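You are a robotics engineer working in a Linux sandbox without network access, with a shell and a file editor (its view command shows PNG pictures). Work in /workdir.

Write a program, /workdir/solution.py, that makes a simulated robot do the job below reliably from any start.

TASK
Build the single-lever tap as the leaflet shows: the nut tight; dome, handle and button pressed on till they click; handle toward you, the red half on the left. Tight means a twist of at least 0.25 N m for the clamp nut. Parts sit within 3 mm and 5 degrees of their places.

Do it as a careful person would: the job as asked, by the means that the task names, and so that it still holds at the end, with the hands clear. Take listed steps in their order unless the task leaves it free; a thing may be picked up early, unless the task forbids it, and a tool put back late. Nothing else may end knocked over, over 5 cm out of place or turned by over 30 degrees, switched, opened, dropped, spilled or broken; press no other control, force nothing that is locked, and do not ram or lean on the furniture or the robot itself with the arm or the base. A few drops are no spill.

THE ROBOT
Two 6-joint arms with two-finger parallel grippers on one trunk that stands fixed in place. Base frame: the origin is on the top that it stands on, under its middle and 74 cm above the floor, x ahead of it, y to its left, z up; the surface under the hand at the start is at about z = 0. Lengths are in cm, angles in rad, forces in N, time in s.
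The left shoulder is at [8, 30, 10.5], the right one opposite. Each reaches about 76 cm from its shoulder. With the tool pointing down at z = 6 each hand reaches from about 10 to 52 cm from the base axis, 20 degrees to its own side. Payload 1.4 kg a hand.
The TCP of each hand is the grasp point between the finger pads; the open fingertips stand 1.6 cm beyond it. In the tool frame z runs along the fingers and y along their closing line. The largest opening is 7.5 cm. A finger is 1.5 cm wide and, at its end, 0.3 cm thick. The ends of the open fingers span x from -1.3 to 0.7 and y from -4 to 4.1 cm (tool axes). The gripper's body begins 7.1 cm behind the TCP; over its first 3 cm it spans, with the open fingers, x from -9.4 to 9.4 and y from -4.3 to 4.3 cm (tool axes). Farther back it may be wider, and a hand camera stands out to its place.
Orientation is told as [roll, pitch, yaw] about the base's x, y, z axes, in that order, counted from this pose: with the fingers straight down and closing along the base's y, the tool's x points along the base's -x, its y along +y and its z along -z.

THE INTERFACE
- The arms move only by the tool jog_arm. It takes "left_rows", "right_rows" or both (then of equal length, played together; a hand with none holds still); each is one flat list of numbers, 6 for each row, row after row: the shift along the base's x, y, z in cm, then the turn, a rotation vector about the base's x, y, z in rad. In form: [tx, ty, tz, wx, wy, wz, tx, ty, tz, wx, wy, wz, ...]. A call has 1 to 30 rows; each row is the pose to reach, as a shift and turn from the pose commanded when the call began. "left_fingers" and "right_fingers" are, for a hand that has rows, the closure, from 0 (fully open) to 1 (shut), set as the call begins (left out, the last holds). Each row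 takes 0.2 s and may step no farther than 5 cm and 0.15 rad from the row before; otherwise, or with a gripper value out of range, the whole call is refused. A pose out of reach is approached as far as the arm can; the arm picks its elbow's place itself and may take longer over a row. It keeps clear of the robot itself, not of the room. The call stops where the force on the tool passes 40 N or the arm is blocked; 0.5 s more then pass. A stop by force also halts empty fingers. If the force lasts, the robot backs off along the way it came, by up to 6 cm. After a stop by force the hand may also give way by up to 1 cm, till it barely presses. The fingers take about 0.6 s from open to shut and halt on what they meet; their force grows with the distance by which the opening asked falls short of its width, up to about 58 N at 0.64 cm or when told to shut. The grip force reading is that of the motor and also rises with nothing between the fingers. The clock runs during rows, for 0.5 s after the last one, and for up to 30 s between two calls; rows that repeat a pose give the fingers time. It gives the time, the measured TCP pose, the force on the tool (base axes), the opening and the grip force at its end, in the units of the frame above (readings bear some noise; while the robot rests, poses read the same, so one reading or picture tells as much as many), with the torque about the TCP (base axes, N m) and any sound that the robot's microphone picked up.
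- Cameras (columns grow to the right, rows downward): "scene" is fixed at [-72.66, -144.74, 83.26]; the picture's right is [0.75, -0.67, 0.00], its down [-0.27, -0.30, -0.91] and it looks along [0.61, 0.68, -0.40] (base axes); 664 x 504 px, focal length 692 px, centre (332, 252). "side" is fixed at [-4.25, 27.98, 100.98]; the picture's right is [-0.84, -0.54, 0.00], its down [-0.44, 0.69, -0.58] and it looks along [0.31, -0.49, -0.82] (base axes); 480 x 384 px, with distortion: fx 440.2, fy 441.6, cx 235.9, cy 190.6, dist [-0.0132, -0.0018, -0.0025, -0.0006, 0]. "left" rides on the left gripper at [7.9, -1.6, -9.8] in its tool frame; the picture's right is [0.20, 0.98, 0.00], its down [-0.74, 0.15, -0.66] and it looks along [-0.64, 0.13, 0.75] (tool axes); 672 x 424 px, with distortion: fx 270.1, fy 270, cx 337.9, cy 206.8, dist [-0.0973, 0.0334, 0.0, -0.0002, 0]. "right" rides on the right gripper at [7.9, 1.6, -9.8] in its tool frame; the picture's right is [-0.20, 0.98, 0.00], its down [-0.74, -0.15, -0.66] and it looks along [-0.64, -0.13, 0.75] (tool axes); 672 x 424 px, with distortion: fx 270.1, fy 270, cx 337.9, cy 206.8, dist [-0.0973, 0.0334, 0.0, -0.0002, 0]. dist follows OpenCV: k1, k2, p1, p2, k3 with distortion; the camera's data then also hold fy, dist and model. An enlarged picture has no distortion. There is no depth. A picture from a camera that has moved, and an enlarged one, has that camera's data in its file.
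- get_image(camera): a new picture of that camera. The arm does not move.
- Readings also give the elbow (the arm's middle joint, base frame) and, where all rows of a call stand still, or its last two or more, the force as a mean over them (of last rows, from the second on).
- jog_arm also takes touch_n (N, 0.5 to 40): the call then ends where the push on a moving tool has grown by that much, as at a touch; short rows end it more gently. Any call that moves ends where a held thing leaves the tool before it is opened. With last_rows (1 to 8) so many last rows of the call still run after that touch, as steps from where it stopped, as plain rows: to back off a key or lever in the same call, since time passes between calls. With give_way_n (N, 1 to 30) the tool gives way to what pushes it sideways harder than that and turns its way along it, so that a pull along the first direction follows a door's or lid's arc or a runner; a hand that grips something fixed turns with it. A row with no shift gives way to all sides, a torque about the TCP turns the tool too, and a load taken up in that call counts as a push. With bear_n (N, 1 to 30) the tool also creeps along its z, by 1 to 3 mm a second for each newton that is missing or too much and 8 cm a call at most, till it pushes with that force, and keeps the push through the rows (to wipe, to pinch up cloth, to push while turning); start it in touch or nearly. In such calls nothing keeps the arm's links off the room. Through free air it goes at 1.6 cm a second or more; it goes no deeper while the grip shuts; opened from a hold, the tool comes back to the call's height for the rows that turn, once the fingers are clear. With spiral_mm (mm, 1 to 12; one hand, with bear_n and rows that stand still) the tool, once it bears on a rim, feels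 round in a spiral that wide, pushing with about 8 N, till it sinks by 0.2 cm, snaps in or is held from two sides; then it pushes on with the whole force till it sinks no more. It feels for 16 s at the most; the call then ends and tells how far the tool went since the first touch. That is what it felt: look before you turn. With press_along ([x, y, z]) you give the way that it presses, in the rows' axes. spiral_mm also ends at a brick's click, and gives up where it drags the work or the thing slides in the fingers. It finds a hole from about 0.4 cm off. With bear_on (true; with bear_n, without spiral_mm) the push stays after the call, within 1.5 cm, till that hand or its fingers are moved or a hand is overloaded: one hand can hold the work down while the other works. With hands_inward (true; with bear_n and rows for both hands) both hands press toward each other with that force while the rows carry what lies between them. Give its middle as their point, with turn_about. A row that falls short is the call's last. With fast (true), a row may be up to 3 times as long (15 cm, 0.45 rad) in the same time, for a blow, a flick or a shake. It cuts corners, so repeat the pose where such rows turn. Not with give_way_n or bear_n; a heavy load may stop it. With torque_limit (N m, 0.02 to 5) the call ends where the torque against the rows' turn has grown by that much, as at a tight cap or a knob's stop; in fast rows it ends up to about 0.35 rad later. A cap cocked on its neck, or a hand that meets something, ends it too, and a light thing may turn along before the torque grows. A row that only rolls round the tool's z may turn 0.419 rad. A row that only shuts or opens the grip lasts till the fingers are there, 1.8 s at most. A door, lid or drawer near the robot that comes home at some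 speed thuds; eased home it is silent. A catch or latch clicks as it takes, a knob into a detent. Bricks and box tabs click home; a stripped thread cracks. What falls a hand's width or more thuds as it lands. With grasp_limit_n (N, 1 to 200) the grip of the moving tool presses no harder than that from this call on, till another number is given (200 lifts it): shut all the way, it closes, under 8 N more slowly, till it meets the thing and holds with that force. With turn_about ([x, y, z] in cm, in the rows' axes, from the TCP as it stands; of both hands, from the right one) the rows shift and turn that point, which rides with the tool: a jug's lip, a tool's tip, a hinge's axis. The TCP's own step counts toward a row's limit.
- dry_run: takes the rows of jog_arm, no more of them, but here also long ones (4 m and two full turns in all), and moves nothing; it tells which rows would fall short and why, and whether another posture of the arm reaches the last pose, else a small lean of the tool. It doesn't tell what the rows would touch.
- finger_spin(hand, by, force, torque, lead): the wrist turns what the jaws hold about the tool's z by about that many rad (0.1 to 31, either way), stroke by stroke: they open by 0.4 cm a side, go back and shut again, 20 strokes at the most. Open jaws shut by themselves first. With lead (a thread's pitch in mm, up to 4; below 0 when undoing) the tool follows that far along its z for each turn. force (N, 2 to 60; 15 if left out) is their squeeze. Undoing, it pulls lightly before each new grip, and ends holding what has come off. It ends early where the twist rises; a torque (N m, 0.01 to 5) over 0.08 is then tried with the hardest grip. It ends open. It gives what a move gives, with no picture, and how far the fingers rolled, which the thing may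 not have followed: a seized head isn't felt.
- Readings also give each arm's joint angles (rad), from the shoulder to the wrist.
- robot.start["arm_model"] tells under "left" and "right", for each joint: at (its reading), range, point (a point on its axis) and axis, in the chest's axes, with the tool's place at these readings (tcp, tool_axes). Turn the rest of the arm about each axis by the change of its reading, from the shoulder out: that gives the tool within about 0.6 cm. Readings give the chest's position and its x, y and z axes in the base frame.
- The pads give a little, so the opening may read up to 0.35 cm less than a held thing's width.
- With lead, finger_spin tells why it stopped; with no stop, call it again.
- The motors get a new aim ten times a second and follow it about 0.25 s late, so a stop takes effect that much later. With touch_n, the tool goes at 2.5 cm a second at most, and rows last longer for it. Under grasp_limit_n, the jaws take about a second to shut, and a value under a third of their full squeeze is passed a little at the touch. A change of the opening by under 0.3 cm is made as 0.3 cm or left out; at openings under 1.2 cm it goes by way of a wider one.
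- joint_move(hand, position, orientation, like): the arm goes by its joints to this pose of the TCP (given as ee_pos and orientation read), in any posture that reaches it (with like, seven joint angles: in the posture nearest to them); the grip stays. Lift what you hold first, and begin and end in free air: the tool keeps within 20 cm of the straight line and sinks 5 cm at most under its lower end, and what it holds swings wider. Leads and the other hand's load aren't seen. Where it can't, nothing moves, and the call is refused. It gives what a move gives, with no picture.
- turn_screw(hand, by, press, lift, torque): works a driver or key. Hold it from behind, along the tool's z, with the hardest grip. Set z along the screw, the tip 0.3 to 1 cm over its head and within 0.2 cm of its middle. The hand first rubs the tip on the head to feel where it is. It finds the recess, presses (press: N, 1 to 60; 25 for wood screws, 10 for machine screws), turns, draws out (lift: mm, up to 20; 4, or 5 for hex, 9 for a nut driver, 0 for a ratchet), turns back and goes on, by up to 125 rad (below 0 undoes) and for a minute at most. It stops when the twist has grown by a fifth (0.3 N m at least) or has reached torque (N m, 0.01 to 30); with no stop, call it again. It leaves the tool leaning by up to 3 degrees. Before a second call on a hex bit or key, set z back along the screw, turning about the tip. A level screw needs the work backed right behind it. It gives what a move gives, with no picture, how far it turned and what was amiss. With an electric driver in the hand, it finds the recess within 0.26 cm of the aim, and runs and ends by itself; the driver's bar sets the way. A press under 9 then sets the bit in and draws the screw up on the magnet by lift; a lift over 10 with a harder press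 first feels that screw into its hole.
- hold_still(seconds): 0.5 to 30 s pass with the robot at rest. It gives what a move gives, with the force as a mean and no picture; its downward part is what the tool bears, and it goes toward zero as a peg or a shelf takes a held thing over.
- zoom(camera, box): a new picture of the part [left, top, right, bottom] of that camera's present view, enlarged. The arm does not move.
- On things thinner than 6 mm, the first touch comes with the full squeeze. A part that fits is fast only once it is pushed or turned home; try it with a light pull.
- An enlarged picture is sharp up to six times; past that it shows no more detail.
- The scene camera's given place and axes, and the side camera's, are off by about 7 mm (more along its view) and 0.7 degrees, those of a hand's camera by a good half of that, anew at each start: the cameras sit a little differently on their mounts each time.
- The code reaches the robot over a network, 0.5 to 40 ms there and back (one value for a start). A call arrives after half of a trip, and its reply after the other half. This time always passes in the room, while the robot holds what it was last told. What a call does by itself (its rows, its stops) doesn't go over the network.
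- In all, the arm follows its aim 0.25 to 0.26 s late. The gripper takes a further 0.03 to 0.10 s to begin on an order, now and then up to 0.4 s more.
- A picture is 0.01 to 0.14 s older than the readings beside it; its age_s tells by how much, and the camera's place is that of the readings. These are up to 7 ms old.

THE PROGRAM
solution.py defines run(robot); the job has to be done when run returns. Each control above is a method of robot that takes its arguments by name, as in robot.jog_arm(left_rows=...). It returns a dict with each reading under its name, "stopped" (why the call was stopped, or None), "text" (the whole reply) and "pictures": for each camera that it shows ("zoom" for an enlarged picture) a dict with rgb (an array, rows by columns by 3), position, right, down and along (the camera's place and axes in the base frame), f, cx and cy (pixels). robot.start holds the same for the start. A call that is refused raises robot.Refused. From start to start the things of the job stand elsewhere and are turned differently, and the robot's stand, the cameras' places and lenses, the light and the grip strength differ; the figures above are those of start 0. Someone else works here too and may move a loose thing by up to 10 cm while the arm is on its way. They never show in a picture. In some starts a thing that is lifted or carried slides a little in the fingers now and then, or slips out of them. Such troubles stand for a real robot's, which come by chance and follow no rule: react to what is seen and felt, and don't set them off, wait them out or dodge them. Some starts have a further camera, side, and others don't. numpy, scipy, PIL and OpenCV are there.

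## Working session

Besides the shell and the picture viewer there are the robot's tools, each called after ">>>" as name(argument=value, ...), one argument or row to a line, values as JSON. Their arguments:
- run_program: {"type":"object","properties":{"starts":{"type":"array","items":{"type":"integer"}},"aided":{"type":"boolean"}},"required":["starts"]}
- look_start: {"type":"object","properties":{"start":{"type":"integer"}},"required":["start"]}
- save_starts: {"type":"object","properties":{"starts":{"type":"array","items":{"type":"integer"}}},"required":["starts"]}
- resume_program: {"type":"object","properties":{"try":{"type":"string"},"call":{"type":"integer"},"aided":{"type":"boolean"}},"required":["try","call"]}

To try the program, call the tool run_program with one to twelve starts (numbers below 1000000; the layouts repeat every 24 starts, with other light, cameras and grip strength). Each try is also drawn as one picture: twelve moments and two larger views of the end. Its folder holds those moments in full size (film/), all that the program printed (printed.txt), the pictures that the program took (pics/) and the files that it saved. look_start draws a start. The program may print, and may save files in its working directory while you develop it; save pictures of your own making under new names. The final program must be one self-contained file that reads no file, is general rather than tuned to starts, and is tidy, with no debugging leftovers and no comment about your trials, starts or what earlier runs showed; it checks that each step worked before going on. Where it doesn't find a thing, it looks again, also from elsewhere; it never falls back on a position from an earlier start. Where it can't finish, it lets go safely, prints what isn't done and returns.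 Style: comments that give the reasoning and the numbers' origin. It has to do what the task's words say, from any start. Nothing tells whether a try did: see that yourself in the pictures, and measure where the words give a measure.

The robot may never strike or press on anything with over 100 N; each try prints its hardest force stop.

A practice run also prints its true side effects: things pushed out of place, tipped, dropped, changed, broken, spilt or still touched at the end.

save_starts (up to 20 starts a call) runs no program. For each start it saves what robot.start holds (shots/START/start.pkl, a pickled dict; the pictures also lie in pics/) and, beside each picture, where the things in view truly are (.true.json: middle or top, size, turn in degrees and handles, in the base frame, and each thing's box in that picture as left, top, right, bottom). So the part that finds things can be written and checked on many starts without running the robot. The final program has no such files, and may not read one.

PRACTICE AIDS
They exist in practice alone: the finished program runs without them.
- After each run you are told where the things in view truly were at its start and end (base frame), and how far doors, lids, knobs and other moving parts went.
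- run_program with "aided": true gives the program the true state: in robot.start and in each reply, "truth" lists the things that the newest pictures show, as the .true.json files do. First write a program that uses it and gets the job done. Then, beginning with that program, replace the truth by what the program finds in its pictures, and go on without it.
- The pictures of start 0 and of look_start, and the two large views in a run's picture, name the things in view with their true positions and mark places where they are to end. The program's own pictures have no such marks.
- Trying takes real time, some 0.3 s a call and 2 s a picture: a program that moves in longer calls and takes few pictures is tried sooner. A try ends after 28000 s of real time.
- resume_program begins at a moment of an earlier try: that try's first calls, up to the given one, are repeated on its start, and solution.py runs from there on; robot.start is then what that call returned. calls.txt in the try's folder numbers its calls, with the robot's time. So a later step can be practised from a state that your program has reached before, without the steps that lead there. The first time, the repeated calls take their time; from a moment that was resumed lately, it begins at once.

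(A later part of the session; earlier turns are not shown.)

```bash
cd /workdir; cat src/c_parts.py src/d_vision.py
```

```text
# ---------------------------------------------------------------- the things
# All sizes are measured from enlarged pictures of the parts. Each part has its origin in the
# middle of its underside, z up, and x toward the front of the finished tap.
BOARD_TOP, BODY_TOP, BODY_FLOOR = 1.8, 10.3, 7.8
SPOUT_PATH = [(2.3, 2.4), (3.0, 2.4), (3.98, 2.41), (14.86, 7.8), (15.26, 7.91), (15.68, 7.89),
              (16.06, 7.72), (16.37, 7.43), (16.55, 7.06), (16.95, 5.7)]


def shoulder(r, z, width, height, n):
    return [(r - width + width * math.cos(a), z - height + height * math.sin(a))
            for a in np.linspace(0, math.pi / 2, n)]


def pieces_of(kind, n):
    """The pieces of one thing, with n sides to a circle."""
    if kind == "base ring":
        return [washer(2.15, 2.9, 1.04, 0.085, 0.055, CHROME, n)]
    if kind == "glide ring":
        return [washer(2.12, 2.71, 0.35, 0.08, 0.05, WHITE, n)]
    if kind == "spout":
        return [washer(2.125, 2.7, 4.68, 0.1, 0.05, CHROME, n), pipe(SPOUT_PATH, 1.03, CHROME, n // 2)]
    if kind == "cartridge":
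        return [lathe([(0, 0.05), (1.75, 0.05), (1.75, 3.5), (1.21, 3.5), (1.21, 4.62), (1.13, 4.72), (0, 4.72)],
                      [BLUE, BLUE, BLUE, WHITE, WHITE, WHITE], n),
                block((-0.452, -0.452, 4.5), (0.452, 0.452, 6.1), WHITE, 0.05),
                block((1.6, -0.22, 0.27), (2.03, 0.22, 3.38), YELLOW)]
    if kind == "nut":
        return [lathe([(2.1, 0), (2.37, 0), (2.37, 2.545), (2.315, 2.6), (1.278, 2.6), (1.278, 2.2),
                       (2.1, 2.2), (2.1, 0)], BRASS, n)]
    if kind == "dome":
        return [lathe([(2.45, 0), (2.74, 0)] + shoulder(2.74, 3.6, 0.89, 0.7, 5)
                      + [(1.335, 3.6), (1.335, 3.15), (2.45, 2.65), (2.45, 0)], CHROME, n)]
    if kind == "handle":
        return [lathe([(0, 0), (2.24, 0)] + shoulder(2.24, 1.85, 0.3, 0.3, 4)
                      + [(0.4, 1.85), (0.4, 2.35), (0.295, 2.455), (0, 2.455)], CHROME, n),
                moved(block((1.5, -0.76, -0.31), (8.6, 0.76, 0.31), CHROME, 0.1),
                      pose(rot([0, -0.22, 0]), (0, 0, 1.03)))]
    if kind == "button":
        # Seen from the front (+x), the left is -y.
        halves = np.where(np.arange(n) < n // 2, BLUE, RED)
        return [lathe([(0, 0), (1, 0), (1, 0.9), (0.9, 1), (0, 1)], np.tile(halves, (4, 1)), n)]
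    if kind == "tap":
        profile = [(0, 1.3), (2.1, 1.3), (2.1, BOARD_TOP), (2.1, 3.9), (2.1, 4.1), (2.1, 7.31), (2.1, 7.51),
                   (2.1, BODY_TOP - 0.075), (2.025, BODY_TOP), (1.88, BODY_TOP), (1.79, BODY_TOP - 0.09),
                   (1.79, BODY_FLOOR), (0, BODY_FLOOR)]
        return [lathe(profile, [HIDDEN, WOOD, BRASS, BLACK, BRASS, BLACK] + [BRASS] * 5 + [HIDDEN], n),
                block((-5.5, -7, 0), (5.5, 7, BOARD_TOP), WOOD, 0.1)]
    if kind == "peg board":
        return [block((-4, -4.5, 0), (18, 4.5, 1.2), WOOD), lathe([(0, 1), (1.9, 1), (1.9, 5.8), (0, 5.8)], WOOD, n)]
    if kind == "ribbed board":
        return [block((-8.5, -3.5, 0), (8.5, 3.5, 0.8), WOOD)] + [
            block((x - 0.4, -3.3, 0.5), (x + 0.4, 3.3, 1.6), WOOD) for x in (-5.7, -3.3, 3.3, 5.7)]
    if kind == "leaflet":
        return [moved(block((-0.3, -21, 0), (0, 21, 29.7), PAPER), pose(rot([0, -0.47, 0]), (0, 0, 0.1)))]
    raise KeyError(kind)


_shapes = {}


def shape_of(kind, n=48):
    if (kind, n) not in _shapes:
        _shapes[kind, n] = Shape(*pieces_of(kind, n))
    return _shapes[kind, n]


# ------------------------------------------------------------ the robot's bulk
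# A finger's sections from the tip back, in tool axes: z, x from and to, thickness.
FINGER = [(1.6, -0.5, 0.5, 0.3), (0.0, -1.3, 0.7, 0.45), (-3.0, -4.2, 0.85, 1.4), (-5.3, -9.4, 1.0, 2.4),
          (-6.3, -9.4, 1.0, 2.4)]
TIP = FINGER[0][0]


def finger(opening, side, grow=0.0, sections=FINGER):
    rings = []
    for k, (z, x0, x1, thick) in enumerate(sections):
        y0, y1 = sorted((side * (opening / 2 - grow), side * (opening / 2 + thick + grow)))
        z += grow * (k == 0)
        rings.insert(0, np.array([(x0 - grow, y0, z), (x1 + grow, y0, z), (x1 + grow, y1, z), (x0 - grow, y1, z)]))
    ends = [r.mean(0) + 1e-3 * (r - r.mean(0)) for r in (rings[0], rings[-1])]
    return loft([ends[0]] + rings + [ends[1]], BLACK)


def rod(a, b, radius, n=8):
    z = unit(np.subtract(b, a))
    x = unit(np.cross(z, [0.3, 0.5, 0.8]))
    length = norm(np.subtract(b, a))
    return moved(lathe([(0, 0), (radius, 0), (radius, length), (0, length)], BLACK, n),
                 pose(np.stack([x, np.cross(z, x), z], 1), a))


def hand_pieces(opening, grow=0.0):
    return [finger(opening, 1, grow), finger(opening, -1, grow),
            block((-9.4 - grow, -4.3 - grow, -9.2), (0.9 + grow, 4.3 + grow, -6.2), BLACK),
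            rod((-4.4, 0, -9), (-4.4, 0, -20), 3.0 + grow)]


# The camera mast between the arms: foot, then the pole that leans back.
MAST = [((0, 0, 0), (0, 0, 9), 4.8), ((0, 0, 9), (-16, 0, 55), 2.2), ((-16, 0, 55), (-14, 0, 80), 2.2)]


def arm_rods(kin, q):
    """Rods (from, to, radius) round an arm's links, the wrist motors and the hand camera."""
    frames = kin.frames(q)
    _, top, elbow, wrist = (apply(frames[k], kin.points[k]) for k in range(4))
    tool = frames[-1] @ kin.home
    centre = apply(tool, kin.wrist_in_tool)
    motor = frames[3][:3, :3] @ kin.axes[4] * -kin.sign
    return [(np.r_[kin.base, 0], top, 4.5), (top, elbow, 4.0), (elbow, wrist, 4.5), (wrist, centre, 3.5),
            (centre, centre + 7 * motor, 3.3), (apply(tool, (-2, 0, -13)), apply(tool, (8.8, 0, -10.6)), 1.0),
            (apply(tool, (8.8, -1.7, -10.8)), apply(tool, (8.8, 1.7, -10.8)), 1.8)]
# --------------------------------------------------------------------- vision
class View:
    """A picture without distortion, and the pose of its camera."""

    def __init__(self, picture, T=None):
        rgb, self.f = picture["rgb"], float(picture["f"])
        self.centre = np.array([picture["cx"], picture["cy"]], float) - 0.5
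        if picture.get("dist") is not None:
            K = np.array([[self.f, 0, self.centre[0]], [0, picture.get("fy", self.f), self.centre[1]], [0, 0, 1]])
            square = K.copy()
            square[1, 1] = self.f
            rgb = cv2.undistort(rgb, K, np.array(picture["dist"], float), None, square)
        self.rgb = rgb
        self.size = np.array(rgb.shape[1::-1])
        self.smooth = cv2.GaussianBlur(rgb.astype(np.float32), (0, 0), 0.7)
        axes = np.array([picture["right"], picture["down"], picture["along"]], float).T
        self.T = pose(Rotation.from_matrix(axes).as_matrix(), picture["position"]) if T is None else T
        self.blockers = []
        self._responses = None

    @property
    def eye(self):
        return self.T[:3, 3]

    def pixels(self, C):
        return self.centre + self.f * C[..., :2] / np.maximum(C[..., 2:], 0.3)

    def project(self, P):
        return self.pixels(apply(inv(self.T), P))

    def rays(self, uv):
        x = (np.asarray(uv, float) - self.centre) / self.f
        return unit(np.concatenate([x, np.ones_like(x[..., :1])], -1)) @ self.T[:3, :3].T

    def on_level(self, uv, z):
        d = self.rays(uv)
        return self.eye + d * ((z - self.eye[2]) / np.minimum(d[..., 2:], -1e-3))

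    def inside(self, uv, margin=2):
        return ((uv >= margin) & (uv <= self.size - 1 - margin)).all(-1)

    def sample(self, uv):
        uv = np.asarray(uv, np.float32)
        flat = cv2.remap(self.smooth, uv.reshape(len(uv), -1, 2), None, cv2.INTER_LINEAR,
                         borderMode=cv2.BORDER_REPLICATE)
        return flat.reshape(uv.shape[:-1] + (3,))

    def hidden(self, C, bodies):
        """Which points (camera axes) lie behind a face of one of the (shape, pose) bodies."""
        out = np.zeros(len(C), bool)
        if not len(C):
            return out
        x = (C[:, :2] / C[:, 2:]).astype(np.float32)
        for shape, T in bodies:
            A = inv(self.T) @ T
            front = shape.facing(inv(A)[:3, 3])
            corners = apply(A, shape.vertices)[shape.quads[front]]
            normals = shape.normals[front] @ A[:3, :3].T
            q = (corners[..., :2] / np.maximum(corners[..., 2:], 0.05)).astype(np.float32)
            lo, hi = q.min(1), q.max(1)
            near = (lo < x.max(0)).all(1) & (hi > x.min(0)).all(1) & (corners[..., 2].min(1) > 0.05)
            q, lo, hi, corners, normals = q[near], lo[near], hi[near], corners[near], normals[near]
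            i, f = np.nonzero((x[:, None, 0] >= lo[:, 0]) & (x[:, None, 0] <= hi[:, 0])
                              & (x[:, None, 1] >= lo[:, 1]) & (x[:, None, 1] <= hi[:, 1]))
            side, to = (np.roll(q, -1, 1) - q)[f], x[i, None] - q[f]
            within = (side[..., 0] * to[..., 1] - side[..., 1] * to[..., 0] <= 1e-9).all(1)
            i, f = i[within], f[within]
            share = (normals[f] * corners[f].mean(1)).sum(1) / np.minimum((normals[f] * C[i]).sum(1), -1e-9)
            out[i[(1 - share) * C[i, 2] > 0.08]] = True
        return out

    def edge_points(self, shape, T, spacing, others=(), clip=True):
        """Points on the shape's edges that should show, about `spacing` pixels apart."""
        A = inv(self.T) @ T
        front = shape.facing(inv(A)[:3, 3])[shape.edge_faces]
        contour = front[:, 0] != front[:, 1]
        edge = np.nonzero(contour | (front[:, 0] & (shape.creased | shape.painted)))[0]
        ends = apply(A, shape.vertices[shape.edges[edge]])
        ahead = ends[..., 2].min(1) > 1.0
        edge, ends = edge[ahead], ends[ahead]
        uv = self.pixels(ends)
        length = np.minimum(np.linalg.norm(uv[:, 1] - uv[:, 0], axis=1), 3000)
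        total = np.concatenate([[0], np.cumsum(length)])
        at = np.arange(spacing / 2, total[-1], spacing)
        k = np.searchsorted(total, at) - 1
        t = ((at - total[k]) / length[k])[:, None]
        C = ends[k, 0] * (1 - t) + ends[k, 1] * t
        keep = self.inside(self.pixels(C), 3) if clip else np.ones(len(C), bool)
        keep[keep] = ~self.hidden(C[keep], [(shape, T), *others])
        own = int(keep.sum())
        if clip:
            keep[keep] = ~self.hidden(C[keep], self.blockers)
        k, t, C = k[keep], t[keep], C[keep]
        e = edge[k]
        d = unit(uv[k, 1] - uv[k, 0])
        # Normals point away from the face that shows, which is outward at an outline.
        normal = np.stack([-d[:, 1], d[:, 0]], 1) * np.where(front[e, 0], 1, -1)[:, None]
        face = np.where(front[e, 0], shape.edge_faces[e, 0], shape.edge_faces[e, 1])
        return dict(P=apply(inv(A), C), uv=self.pixels(C), normal=normal, edge=e, t=t, own=own,
                    material=shape.material[face], strong=contour[e] | shape.painted[e])

    def edge_strength(self, uv, normal, reach):
        """Colour step across each edge point, at offsets of -reach to reach pixels."""
        offsets = np.arange(-2 * reach - 2, 2 * reach + 3) / 2
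        along = np.stack([-normal[:, 1], normal[:, 0]], 1)
        line = uv[:, None] + offsets[None, :, None] * normal[:, None]
        colour = sum(self.sample(line + k * along[:, None]) for k in (-1.5, 0, 1.5)) / 3
        step = np.linalg.norm(colour[:, 3:] - colour[:, :-3], axis=2) / 1.5
        return (offsets[3:] + offsets[:-3]) / 2, step


def nearest_edges(view, uv, normal, reach):
    """For each point the offset of the likeliest edge within reach, and how clear it is (0..1)."""
    offsets, step = view.edge_strength(uv, normal, reach)
    peak = (step[:, 1:-1] >= step[:, :-2]) & (step[:, 1:-1] > step[:, 2:])
    # Steps under about 2 grey levels a pixel are grain; over about 12 they are all alike.
    clear = np.clip((step[:, 1:-1] - 1.5) / (step[:, 1:-1] + 6.0), 0, 1) * peak
    k = (clear * np.exp(-0.5 * (offsets[1:-1] / (0.7 * reach)) ** 2)).argmax(1)
    i = np.arange(len(uv))
    a, b, c = step[i, k], step[i, k + 1], step[i, k + 2]
    return offsets[k + 1] + 0.25 * (a - c) / np.minimum(a - 2 * b + c, -1e-6) * peak[i, k], clear[i, k]


def pixel_jacobian(view, W, normal, pivot):
    """How far world points move along their normals in the picture, for a shift and a turn."""
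    C = apply(inv(view.T), W)
    g = np.c_[normal, -(normal * C[:, :2]).sum(1) / C[:, 2]] * (view.f / C[:, 2:]) @ view.T[:3, :3].T
    return np.c_[g, np.cross(W - pivot, g)]


class Fit:
    """A fitted pose, the share of its edges that the picture bears out, and its covariance."""

    def __init__(self, T, score=0.0, count=0, covariance=None):
        self.T, self.score, self.count, self.covariance = T, score, count, covariance


def refine(views, shape, T, shift, tilt, turn=None, reaches=(8, 5, 3, 2), others=(), prior=None):
    """Pulls a shape's edges onto those of the pictures.

    shift (cm), tilt and turn (rad) say how far the pose may lie from `prior`; turn is about the
    shape's own z.
    """
    prior = T if prior is None else prior
    axis = np.outer(prior[:3, 2], prior[:3, 2])
    stiffness = np.zeros((6, 6))
    stiffness[:3, :3] = np.diag(1 / np.broadcast_to(shift, 3) ** 2) if np.ndim(shift) < 2 else np.linalg.inv(shift)
    stiffness[3:, 3:] = (np.eye(3) - axis) / tilt ** 2 + axis / (turn or tilt) ** 2
    fit = Fit(T)
    for reach in reaches:
        matches = []
        for view in views:
            size = view.f * shape.radius / max(norm(apply(T, shape.middle) - view.eye), shape.radius)
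            e = view.edge_points(shape, T, float(np.clip(size / 30, 2, 7)), others)
            if len(e["P"]) >= 8:
                offset, clear = nearest_edges(view, e["uv"], e["normal"], reach)
                matches.append((view, e, e["uv"] + offset[:, None] * e["normal"], clear))
        if not matches:
            return Fit(T)
        for _ in range(4):
            pivot = apply(T, shape.middle)
            H = stiffness.copy()
            g = -stiffness @ np.r_[pivot - apply(prior, shape.middle), rotvec(T[:3, :3] @ prior[:3, :3].T)]
            good = total = 0
            for view, e, found, clear in matches:
                W = apply(T, e["P"])
                miss = ((found - view.project(W)) * e["normal"]).sum(1)
                weight = np.where(e["strong"], 1.0, 0.4)
                good += (weight * np.minimum(clear / 0.4, 1) * (np.abs(miss) < 1.3)).sum()
                total += weight.sum()
                # Neighbouring points err together, so each counts as good to 2 pixels only.
                w = weight * clear / (1 + (miss / (0.3 * reach)) ** 2) / 2.0 ** 2
                J = pixel_jacobian(view, W, e["normal"], pivot)
                H += J.T @ (J * w[:, None])
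                g += J.T @ (w * miss)
            step = np.linalg.solve(H, g)
            R = rot(step[3:])
            T = pose(R, pivot + step[:3] - R @ pivot) @ T
        fit = Fit(T, good / total, sum(len(m[3]) for m in matches), np.linalg.inv(H))
    return fit


def edge_responses(view):
    """For 8 directions, how clearly an edge runs across that direction near each pixel."""
    if view._responses is None:
        gx, gy = (cv2.Sobel(view.smooth, cv2.CV_32F, *d, scale=1 / 8) for d in ((1, 0), (0, 1)))
        xx, xy, yy = (cv2.GaussianBlur((a * b).sum(2), (0, 0), 0.8) for a, b in ((gx, gx), (gx, gy), (gy, gy)))
        size = np.sqrt(xx + yy)
        ridge = size / (cv2.dilate(size, np.ones((3, 3))) + 1e-3)
        clear = np.clip((size - 1.5) / (size + 6.0), 0, 1) * ridge ** 2
        view._responses = []
        for a in np.arange(8) * math.pi / 8:
            agree = ((xx - yy) * math.cos(2 * a) + 2 * xy * math.sin(2 * a)) / (xx + yy + 1e-3)
            response = cv2.dilate(clear * np.maximum(agree, 0) ** 2, np.ones((3, 3)))
            view._responses.append(cv2.GaussianBlur(response, (0, 0), 0.8))
    return view._responses


def slide(view, shape, T, reach, others=(), points=120):
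    """Slides the shape's outline over the picture, `reach` pixels each way; gives the score map."""
    size = view.f * shape.radius / max(norm(apply(T, shape.middle) - view.eye), shape.radius)
    e = view.edge_points(shape, T, max(size * 14 / points, 1.5), others, clip=False)
    responses, n = edge_responses(view), 2 * reach + 1
    score = np.zeros((n, n), np.float32)
    bins = np.round(np.arctan2(e["normal"][:, 1], e["normal"][:, 0]) / (math.pi / 8)).astype(int) % 8
    weights = np.where(e["strong"], 1.0, 0.4)
    for (u, v), k, w in zip((np.round(e["uv"]).astype(int) - reach).tolist(), bins.tolist(), weights.tolist()):
        patch = responses[k][max(v, 0):max(v + n, 0), max(u, 0):max(u + n, 0)]
        top, left = max(-v, 0), max(-u, 0)
        score[top:top + patch.shape[0], left:left + patch.shape[1]] += w * patch
    return score / max(weights.sum(), 1)


def best_slide(view, shape, T, reach, others=(), level=False):
    """The pose, slid across the line of sight (or over its level), that matches best."""
    score = slide(view, shape, T, reach, others)
    v, u = np.unravel_index(score.argmax(), score.shape)
    middle = apply(T, shape.middle)
    uv = view.project(middle) + (u - reach, v - reach)
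    to = view.on_level(uv, middle[2]) if level else view.eye + view.rays(uv) * norm(middle - view.eye)
    return Fit(shifted(T, to - middle), float(score[v, u]))
```

```bash
cd /workdir; cat exp/base0.py tools/build.py tools/lib.py tools/mont.py tools/calib.py
```

```text
import pickle, os, time, sys
np.set_printoptions(precision=3,suppress=True,linewidth=170)
class Dev:
    def __init__(s,robot):
        s.r=robot; s.log=[]; s.n=0; s.last=robot.start
        s.K={h:Kinematics(robot.start['arm_model'][h],np.array(robot.start['chest position'])) for h in ('left','right')} if 'arm_model' in robot.start else None
        s.cmd={}
    def call(s,name,**k):
        r=getattr(s.r,name)(**k); s.n+=1
        if 'left_ee_pos' in r: s.last=r
        s.log.append((s.n,name,k,{a:b for a,b in r.items() if a!='pictures'},dict(s.last,pictures=None),{h:T.copy() for h,T in s.cmd.items()}))
        return r
    def T(s,h):
        return pose(Rotation.from_euler('xyz',s.last[h+'_orientation']).as_matrix()@TOOL_DOWN,s.last[h+'_ee_pos'])
    def q(s,h): return np.array(s.last[h+'_joint angles'])[Kinematics.JOINTS]
    def jm(s,h,T):
        q,m=s.K[h].inverse(T)
        s.cmd[h]=T
        return s.call('joint_move',hand=h,position=T[:3,3].tolist(),orientation=Rotation.from_matrix(T[:3,:3]@TOOL_DOWN).as_euler('xyz').tolist(),like=np.insert(q,2,0).tolist())
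    def rows(s,h,Ts,**k):
        C=s.cmd[h]; rows=[]
        for T in Ts: rows+=list(T[:3,3]-C[:3,3])+list(rotvec(T[:3,:3]@C[:3,:3].T))
        s.cmd[h]=Ts[-1]
        if 'fingers' in k: k[h+'_fingers']=k.pop('fingers')
        return s.call('jog_arm',**{h+'_rows':[float(x) for x in rows]},**k)
    def go(s,h,T,step=3.0,**k):
        K=s.K[h]; q0,_=K.inverse(s.cmd[h]); q1,m=K.inverse(T)
        if m<0: print('unreachable',T[:3,3],q1,m); return None
        n=1
        while True:
            Ts=[s.cmd[h]]+[K.forward(q0+(q1-q0)*i/n) for i in range(1,n)]+[T]
            if all(norm(a[:3,3]-b[:3,3])<step and norm(rotvec(a[:3,:3]@b[:3,:3].T))<0.13 for a,b in zip(Ts,Ts[1:])): break
            n+=1
        Ts=Ts[1:]
        for i in range(0,len(Ts),30): r=s.rows(h,Ts[i:i+30],**k)
        return r
    def line(s,h,T,n,**k):
        return s.rows(h,[blend(s.cmd[h],T,i/n) for i in range(1,n+1)],**k)
    def err(s,h):
        T=s.T(h);C=s.cmd[h];F=s.K[h].forward(s.q(h))
        return 't%.1f pos %s e %s %s dq %s F %s M %s fk %s op %.2f'%(s.last['clock'],T[:3,3],T[:3,3]-C[:3,3],np.degrees(rotvec(T[:3,:3]@C[:3,:3].T)).round(1),(s.q(h)-s.K[h].inverse(C)[0]).round(3),s.last[h+'_ft_force'],s.last[h+'_wrist_torque'],(F[:3,3]-T[:3,3]).round(2),s.last[h+'_opening'])
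    def save(s): pickle.dump(s.log,open('log.pkl','wb'))

def cam_of(D,h):
    T=D.T(h); s=1 if h=='right' else -1
    return T@pose(Rotation.from_matrix(np.array([[-.2*s,.98,0],[-.74,-.15*s,-.66],[-.64,-.13*s,.75]]).T).as_matrix(),(7.9,1.6*s,-9.8))
def zoom_at(D,h,p,half,tag=''):
    c=apply(inv(cam_of(D,h)),p); x=c[:2]/c[2]; r2=x@x; x=x*(1-.0973*r2+.0334*r2*r2)
    u,v=337.9+270*x[0],206.8+270*x[1]; hh=max(424/12,270*half/c[2]); w=hh*672/424
    u=np.clip(u,w,672-w); v=np.clip(v,hh,424-hh)
    r=D.call('zoom',camera=h,box=[float(u-w),float(v-hh),float(u+w),float(v+hh)])
    P=r['pictures']['zoom']; pickle.dump((P,D.T(h),D.last),open(f'z{D.n:03d}_{tag}.pkl','wb'))
    return r
def truth(s,name):
    import json,glob
    out={}
    for f in glob.glob(f'/workdir/shots/{s%24}/pics/*.true.json'):
        for t in json.load(open(f))['things']:
            if name in t['name']: out[tuple(t['centre'])]=t
    return list(out.values())
START=int(os.getcwd().split('start')[-1].split('_')[0]) if 'start' in os.getcwd() else 0
def fixed_zoom(D,cam,p,half,tag):
    P=D.r.start['pictures'][cam]; H,W=P['rgb'].shape[:2]
    c=np.array([P['right'],P['down'],P['along']])@(np.array(p)-P['position'])
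    u,v=P['cx']+P['f']*c[0]/c[2],P['cy']+P['f']*c[1]/c[2]
    if not(0<u<W and 0<v<H): return
    hh=max(H/12,P['f']*half/c[2]); w=hh*W/H
    u=np.clip(u,w,W-w); v=np.clip(v,hh,H-hh)
    r=D.call('zoom',camera=cam,box=[float(u-w),float(v-hh),float(u+w),float(v+hh)])
    pickle.dump((r['pictures']['zoom'],None,D.last),open(f'z{D.n:03d}_{tag}.pkl','wb'))
import sys,glob
parts=sorted(glob.glob('/workdir/src/*.py'))
if len(sys.argv)>1:
    parts=[p for p in parts if not p.endswith('z_run.py')]+sys.argv[1:]
open('/workdir/solution.py','w').write('\n\n'.join(open(p).read().rstrip('\n')+'\n' for p in parts))
import glob,json,pickle,sys,os,time
for _p in sorted(glob.glob('/workdir/src/*.py')):
    exec(compile(open(_p).read(),_p,'exec'))
sys.path.insert(0,'/workdir/tools')
from mont import mont
from PIL import Image
np.set_printoptions(precision=3,suppress=True,linewidth=170)
def load_start(s): return pickle.load(open(f'/workdir/shots/{s}/start.pkl','rb'))
def load_truth(s):
    T={}
    for f in glob.glob(f'/workdir/shots/{s}/pics/*.true.json'):
        for t in json.load(open(f))['things']: T[(t['name'],tuple(t['centre']))]=t
    return list(T.values())
def load_pic(f):
    d=json.load(open(f[:-4]+'.json')); d['rgb']=np.array(Image.open(f).convert('RGB')); return d
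import sys
from PIL import Image, ImageDraw
def mont(files,out,cols=3,scale=1.0,label=True):
    ims=[Image.open(f).convert('RGB') if isinstance(f,str) else Image.fromarray(f) for f in files]
    w=int(max(i.size[0] for i in ims)*scale);h=int(max(i.size[1] for i in ims)*scale)
    rows=(len(ims)+cols-1)//cols
    W=Image.new('RGB',(w*cols,h*rows))
    for k,i in enumerate(ims):
        i=i.resize((int(i.size[0]*scale),int(i.size[1]*scale)),Image.LANCZOS)
        if label and isinstance(files[k],str): ImageDraw.Draw(i).text((2,2),'/'.join(files[k].split('/')[-3:]).replace('/pics',''),fill=(255,255,0))
        W.paste(i,((k%cols)*w,(k//cols)*h))
    W.save(out)
if __name__=='__main__':
    mont(sys.argv[4:],sys.argv[1],int(sys.argv[2]),float(sys.argv[3]))
exec(open('/workdir/tools/lib.py').read()); exec(open('/workdir/tools/shapes0.py').read())
def bundle(name,obs,p,free=None,reaches=(8,6,4,3,2,2),fixed=()):
    """obs: list of [view,T,shiftcov,tilt]"""
    mk=MK[name][0]; keys=[k for k in p if k not in fixed]; p=dict(p); p0=dict(p); T0=[o[1].copy() for o in obs]
    for reach in reaches:
        sh=mk(p); dV=[(mk({**p,k:p[k]+1e-3}).vertices-sh.vertices)/1e-3 for k in keys]
        nk=len(keys); N=nk+6*len(obs); H=np.zeros((N,N)); g=np.zeros(N)
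        H[:nk,:nk]=np.eye(nk)/.3**2; g[:nk]=[(p0[k]-p[k])/.3**2 for k in keys]; rms=[]
        for j,o in enumerate(obs):
            v,T=o[0],o[1]; e=v.edge_points(sh,T,3); off,cl=nearest_edges(v,e['uv'],e['normal'],reach)
            piv=apply(T,sh.middle); Jp=pixel_jacobian(v,apply(T,e['P']),e['normal'],piv)
            E=sh.edges[e['edge']]
            Jk=np.stack([((d[E[:,0]]*(1-e['t'])+d[E[:,1]]*e['t'])@T[:3,:3].T*Jp[:,:3]).sum(1) for d in dV],1)
            J=np.c_[Jk,Jp]; w=np.where(e['strong'],1,.5)*cl/(1+(off/(.4*reach))**2)/4
            ix=np.r_[:nk,nk+6*j:nk+6*j+6]; H[np.ix_(ix,ix)]+=J.T@(J*w[:,None]); g[ix]+=J.T@(w*off)
            S=np.diag([1/o[2]**2]*3+[1/o[3]**2]*2+[1/max(o[3],.05)**2]); s=slice(nk+6*j,nk+6*j+6)
            H[s,s]+=S; g[s]-=S@np.r_[piv-apply(T0[j],sh.middle),rotvec(T[:3,:3]@T0[j][:3,:3].T)]
            rms.append(round(float(((abs(off)<1)&(cl>.2)).mean()),2))
        x=np.linalg.solve(H,g); sd=np.sqrt(np.diag(np.linalg.inv(H)))
        for i,k in enumerate(keys): p[k]+=x[i]
        for j,o in enumerate(obs):
            st=x[nk+6*j:nk+6*j+6]; piv=apply(o[1],sh.middle); R=rot(st[3:]); o[1]=pose(R,piv+st[:3]-R@piv)@o[1]
    print(name,' '.join(f'{k}={p[k]:.3f}({sd[i]*1000:.0f})' for i,k in enumerate(keys)),rms)
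    return p
def crop(v,sh,T,S=300):
    im=draw(v,[(sh,T)]); uv=v.project(apply(T,sh.vertices)); lo=np.maximum(uv.min(0)-15,0).astype(int); hi=(uv.max(0)+15).astype(int)
    im=im[lo[1]:hi[1],lo[0]:hi[0]]; k=min(S/max(im.shape[:2]),1.)
    return cv2.resize(im,None,fx=k,fy=k,interpolation=cv2.INTER_AREA) if k<1 else im
def init(v,sh,Ts,reach=70,shift=1.,tilt=.01):
    f=max((best_slide(v,sh,T,reach) for T in Ts),key=lambda f:f.score)
    return refine([v],sh,f.T,shift,tilt,.1,reaches=(10,8,5,3))
```

```bash
cd /workdir; ls start0/pics pics runs/003_start0/pics runs/004_start9/pics runs/006_start0 runs/006_start9 runs/007_start1; cat shots/0/pics/000_side.true.json | head -c 3000; cat exp/e2.py
```

```text
pics:

runs/003_start0/pics:
000_left.json
000_left.png
000_right.json
000_right.png
000_scene.json
000_scene.png
000_side.json
000_side.png
001_zoom.json
001_zoom.png
002_zoom.json
002_zoom.png
004_zoom.json
004_zoom.png
005_zoom.json
005_zoom.png
006_zoom.json
006_zoom.png

runs/004_start9/pics:
000_left.json
000_left.png
000_right.json
000_right.png
000_scene.json
000_scene.png
000_side.json
000_side.png
001_zoom.json
001_zoom.png
002_zoom.json
002_zoom.png
003_zoom.json
003_zoom.png
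004_zoom.json
004_zoom.png
005_zoom.json
005_zoom.png
006_zoom.json
006_zoom.png
007_zoom.json
007_zoom.png
008_zoom.json
008_zoom.png
009_zoom.json
009_zoom.png
010_zoom.json
010_zoom.png
011_zoom.json
011_zoom.png
012_zoom.json
012_zoom.png
013_zoom.json
013_zoom.png
014_zoom.json
014_zoom.png
015_zoom.json
015_zoom.png
016_zoom.json
016_zoom.png
017_zoom.json
017_zoom.png

runs/006_start0:
calls.txt
film
film.png
log.pkl
pics
printed.txt
solution.py
z004_basering.pkl
z008_nut.pkl
z012_handle.pkl
z015_dome.pkl
z018_cartridge.pkl
z020_cartridge.pkl
z023_button.pkl
z027_glide.pkl
z030_body.pkl
z032_body.pkl
z034_body.pkl

runs/006_start9:
calls.txt
film
film.png
log.pkl
pics
printed.txt
solution.py
z003_basering.pkl
z006_spout.pkl
z009_cartridge.pkl
z012_cartridge.pkl
z016_handle.pkl
z019_glide.pkl
z021_body.pkl
z023_body.pkl
z025_body.pkl

runs/007_start1:
calls.txt
film
film.png
pics
printed.txt
solution.py
z001_basering.pkl
z002_glidering.pkl
z003_tapspout.pkl
z004_glidering.pkl
z005_tapcartridge.pkl
z006_clampnut.pkl
z007_domecover.pkl
z008_taphandle.pkl
z009_redandbluebutton.pkl
z010_pegboard.pkl
z011_ribbedboard.pkl
z012_single-levertapleaflet.pkl
z013_handleft.pkl
z014_handleft.pkl
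z015_handright.pkl
z016_handright.pkl

start0/pics:
000_left.json
000_left.png
000_right.json
000_right.png
000_scene.json
000_scene.png
000_side.json
000_side.png
{"time_s": 0.0, "things": [{"name": "base ring", "centre": [28.4, -24.1, 0.6], "size": [5.6, 5.6, 1.1], "yaw": -95.0, "tilt": 0, "foot_top_z": [0.0, 1.1], "box": [228, 214, 251, 234]}, {"name": "glide ring", "centre": [18.0, 5.1, 1.8], "size": [5.3, 5.3, 0.4], "yaw": -12.0, "tilt": 0, "foot_top_z": [1.6, 2.0], "box": [197, 323, 222, 347]}, {"name": "tap spout", "centre": [48.3, 15.0, 2.0], "size": [5.3, 20.5, 9.0], "yaw": 94.0, "tilt": 90, "foot_top_z": [-1.7, 5.6], "box": [52, 265, 104, 343]}, {"name": "glide ring", "centre": [16.1, -3.7, 1.8], "size": [5.3, 5.3, 0.4], "yaw": -12.0, "tilt": 0, "foot_top_z": [1.6, 2.0], "box": [226, 296, 249, 319]}, {"name": "tap cartridge", "centre": [57.5, -49.3, 3.0], "size": [3.5, 3.7, 6.0], "yaw": 61.0, "tilt": 0, "foot_top_z": [0.0, 6.0], "box": [206, 114, 210, 126]}, {"name": "clamp nut", "centre": [22.6, -35.9, 1.3], "size": [4.7, 4.7, 2.6], "yaw": -31.0, "tilt": 0, "foot_top_z": [0.0, 2.6], "box": [271, 191, 290, 210]}, {"name": "dome cover", "centre": [25.8, -64.2, 1.8], "size": [5.4, 5.4, 3.6], "yaw": 6.0, "tilt": 0, "foot_top_z": [0.0, 3.6], "box": [313, 122, 326, 142]}, {"name": "tap handle", "centre": [27.0, -46.1, 1.7], "size": [4.5, 10.7, 3.4], "yaw": 131.0, "tilt": 0, "foot_top_z": [0.0, 3.4], "box": [266, 166, 291, 177]}, {"name": "red and blue button", "centre": [41.3, -34.2, 0.5], "size": [2.0, 2.0, 1.0], "yaw": -99.0, "tilt": 0, "foot_top_z": [0.0, 1.0], "box": [217, 174, 224, 181]}, {"name": "single-lever tap leaflet", "centre": [60.0, -20.2, 13.3], "size": [42.0, 19.3, 26.5], "yaw": -88.0, "tilt": 0, "foot_top_z": [0.0, 26.5], "box": [38, 61, 200, 255]},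 {"name": "peg board", "centre": [41.2, 4.9, 2.9], "size": [22.0, 9.0, 5.8], "yaw": -96.0, "tilt": 0, "foot_top_z": [0.0, 5.8], "box": [84, 243, 176, 332]}, {"name": "ribbed board", "centre": [17.0, 0.7, 0.8], "size": [17.0, 7.0, 1.6], "yaw": -102.0, "tilt": 0, "foot_top_z": [0.0, 1.6], "box": [186, 288, 260, 361]}]}def run(robot):
    D=Dev(robot)
    if START==0:
        h='right'; D.jm(h,tool_pose((36,-30,16),0,0.15))
        jobs=[('base ring',0,3.6),('nut',0,3.6),('handle',0,6),('dome',-1,3.8),('cartridge',-.4,4),('cartridge',.4,4),('button',0,2),('glide',1.2,3.6)]
    else:
        h='left'; D.jm(h,tool_pose((36,30,16),0,0.15))
        jobs=[('base ring',0,3.6),('spout',0,9),('cartridge',-1.6,4),('cartridge',0,4),('handle',-1,6),('glide',0.5,3.6)]
    for name,yaw,half in jobs:
        p=np.array(truth(START,name)[0]['centre'])
        for lean in (0,.2,.4,.6):
            T=tool_pose(p+[0,0,4+(3 if name in('spout','cartridge') else 0)],yaw,lean)
            if D.K[h].inverse(T)[1]>0.05: break
        U=tool_pose((T[0,3],T[1,3],17),yaw,lean+.15)
        D.go(h,U); D.go(h,T)
        zoom_at(D,h,p,half,name.replace(' ',''))
        D.go(h,U)
    B=np.array([37.6,-24.8,9]) if START==0 else np.array([39,19,9])
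    for yaw in (0,1,-1):
        D.go(h,tool_pose(B+[-2*math.cos(yaw),-2*math.sin(yaw),5],yaw,.2)); zoom_at(D,h,B,4,'body')
    D.save()
```

View /workdir/start0/pics/000_side.png

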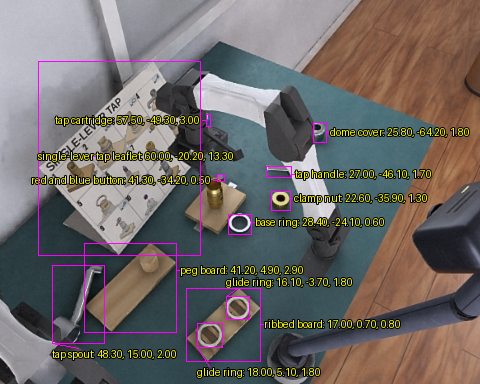

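```bash
cd /workdir; python tools/mont.py /tmp/a.png 3 0.75 runs/003_start0/pics/00{1,2,4,5,6}_zoom.png runs/004_start9/pics/001_zoom.png; python tools/mont.py /tmp/b.png 4 0.55 runs/006_start0/pics/*zoom.png runs/006_start9/pics/*zoom.png
```

```text
(no output)
```

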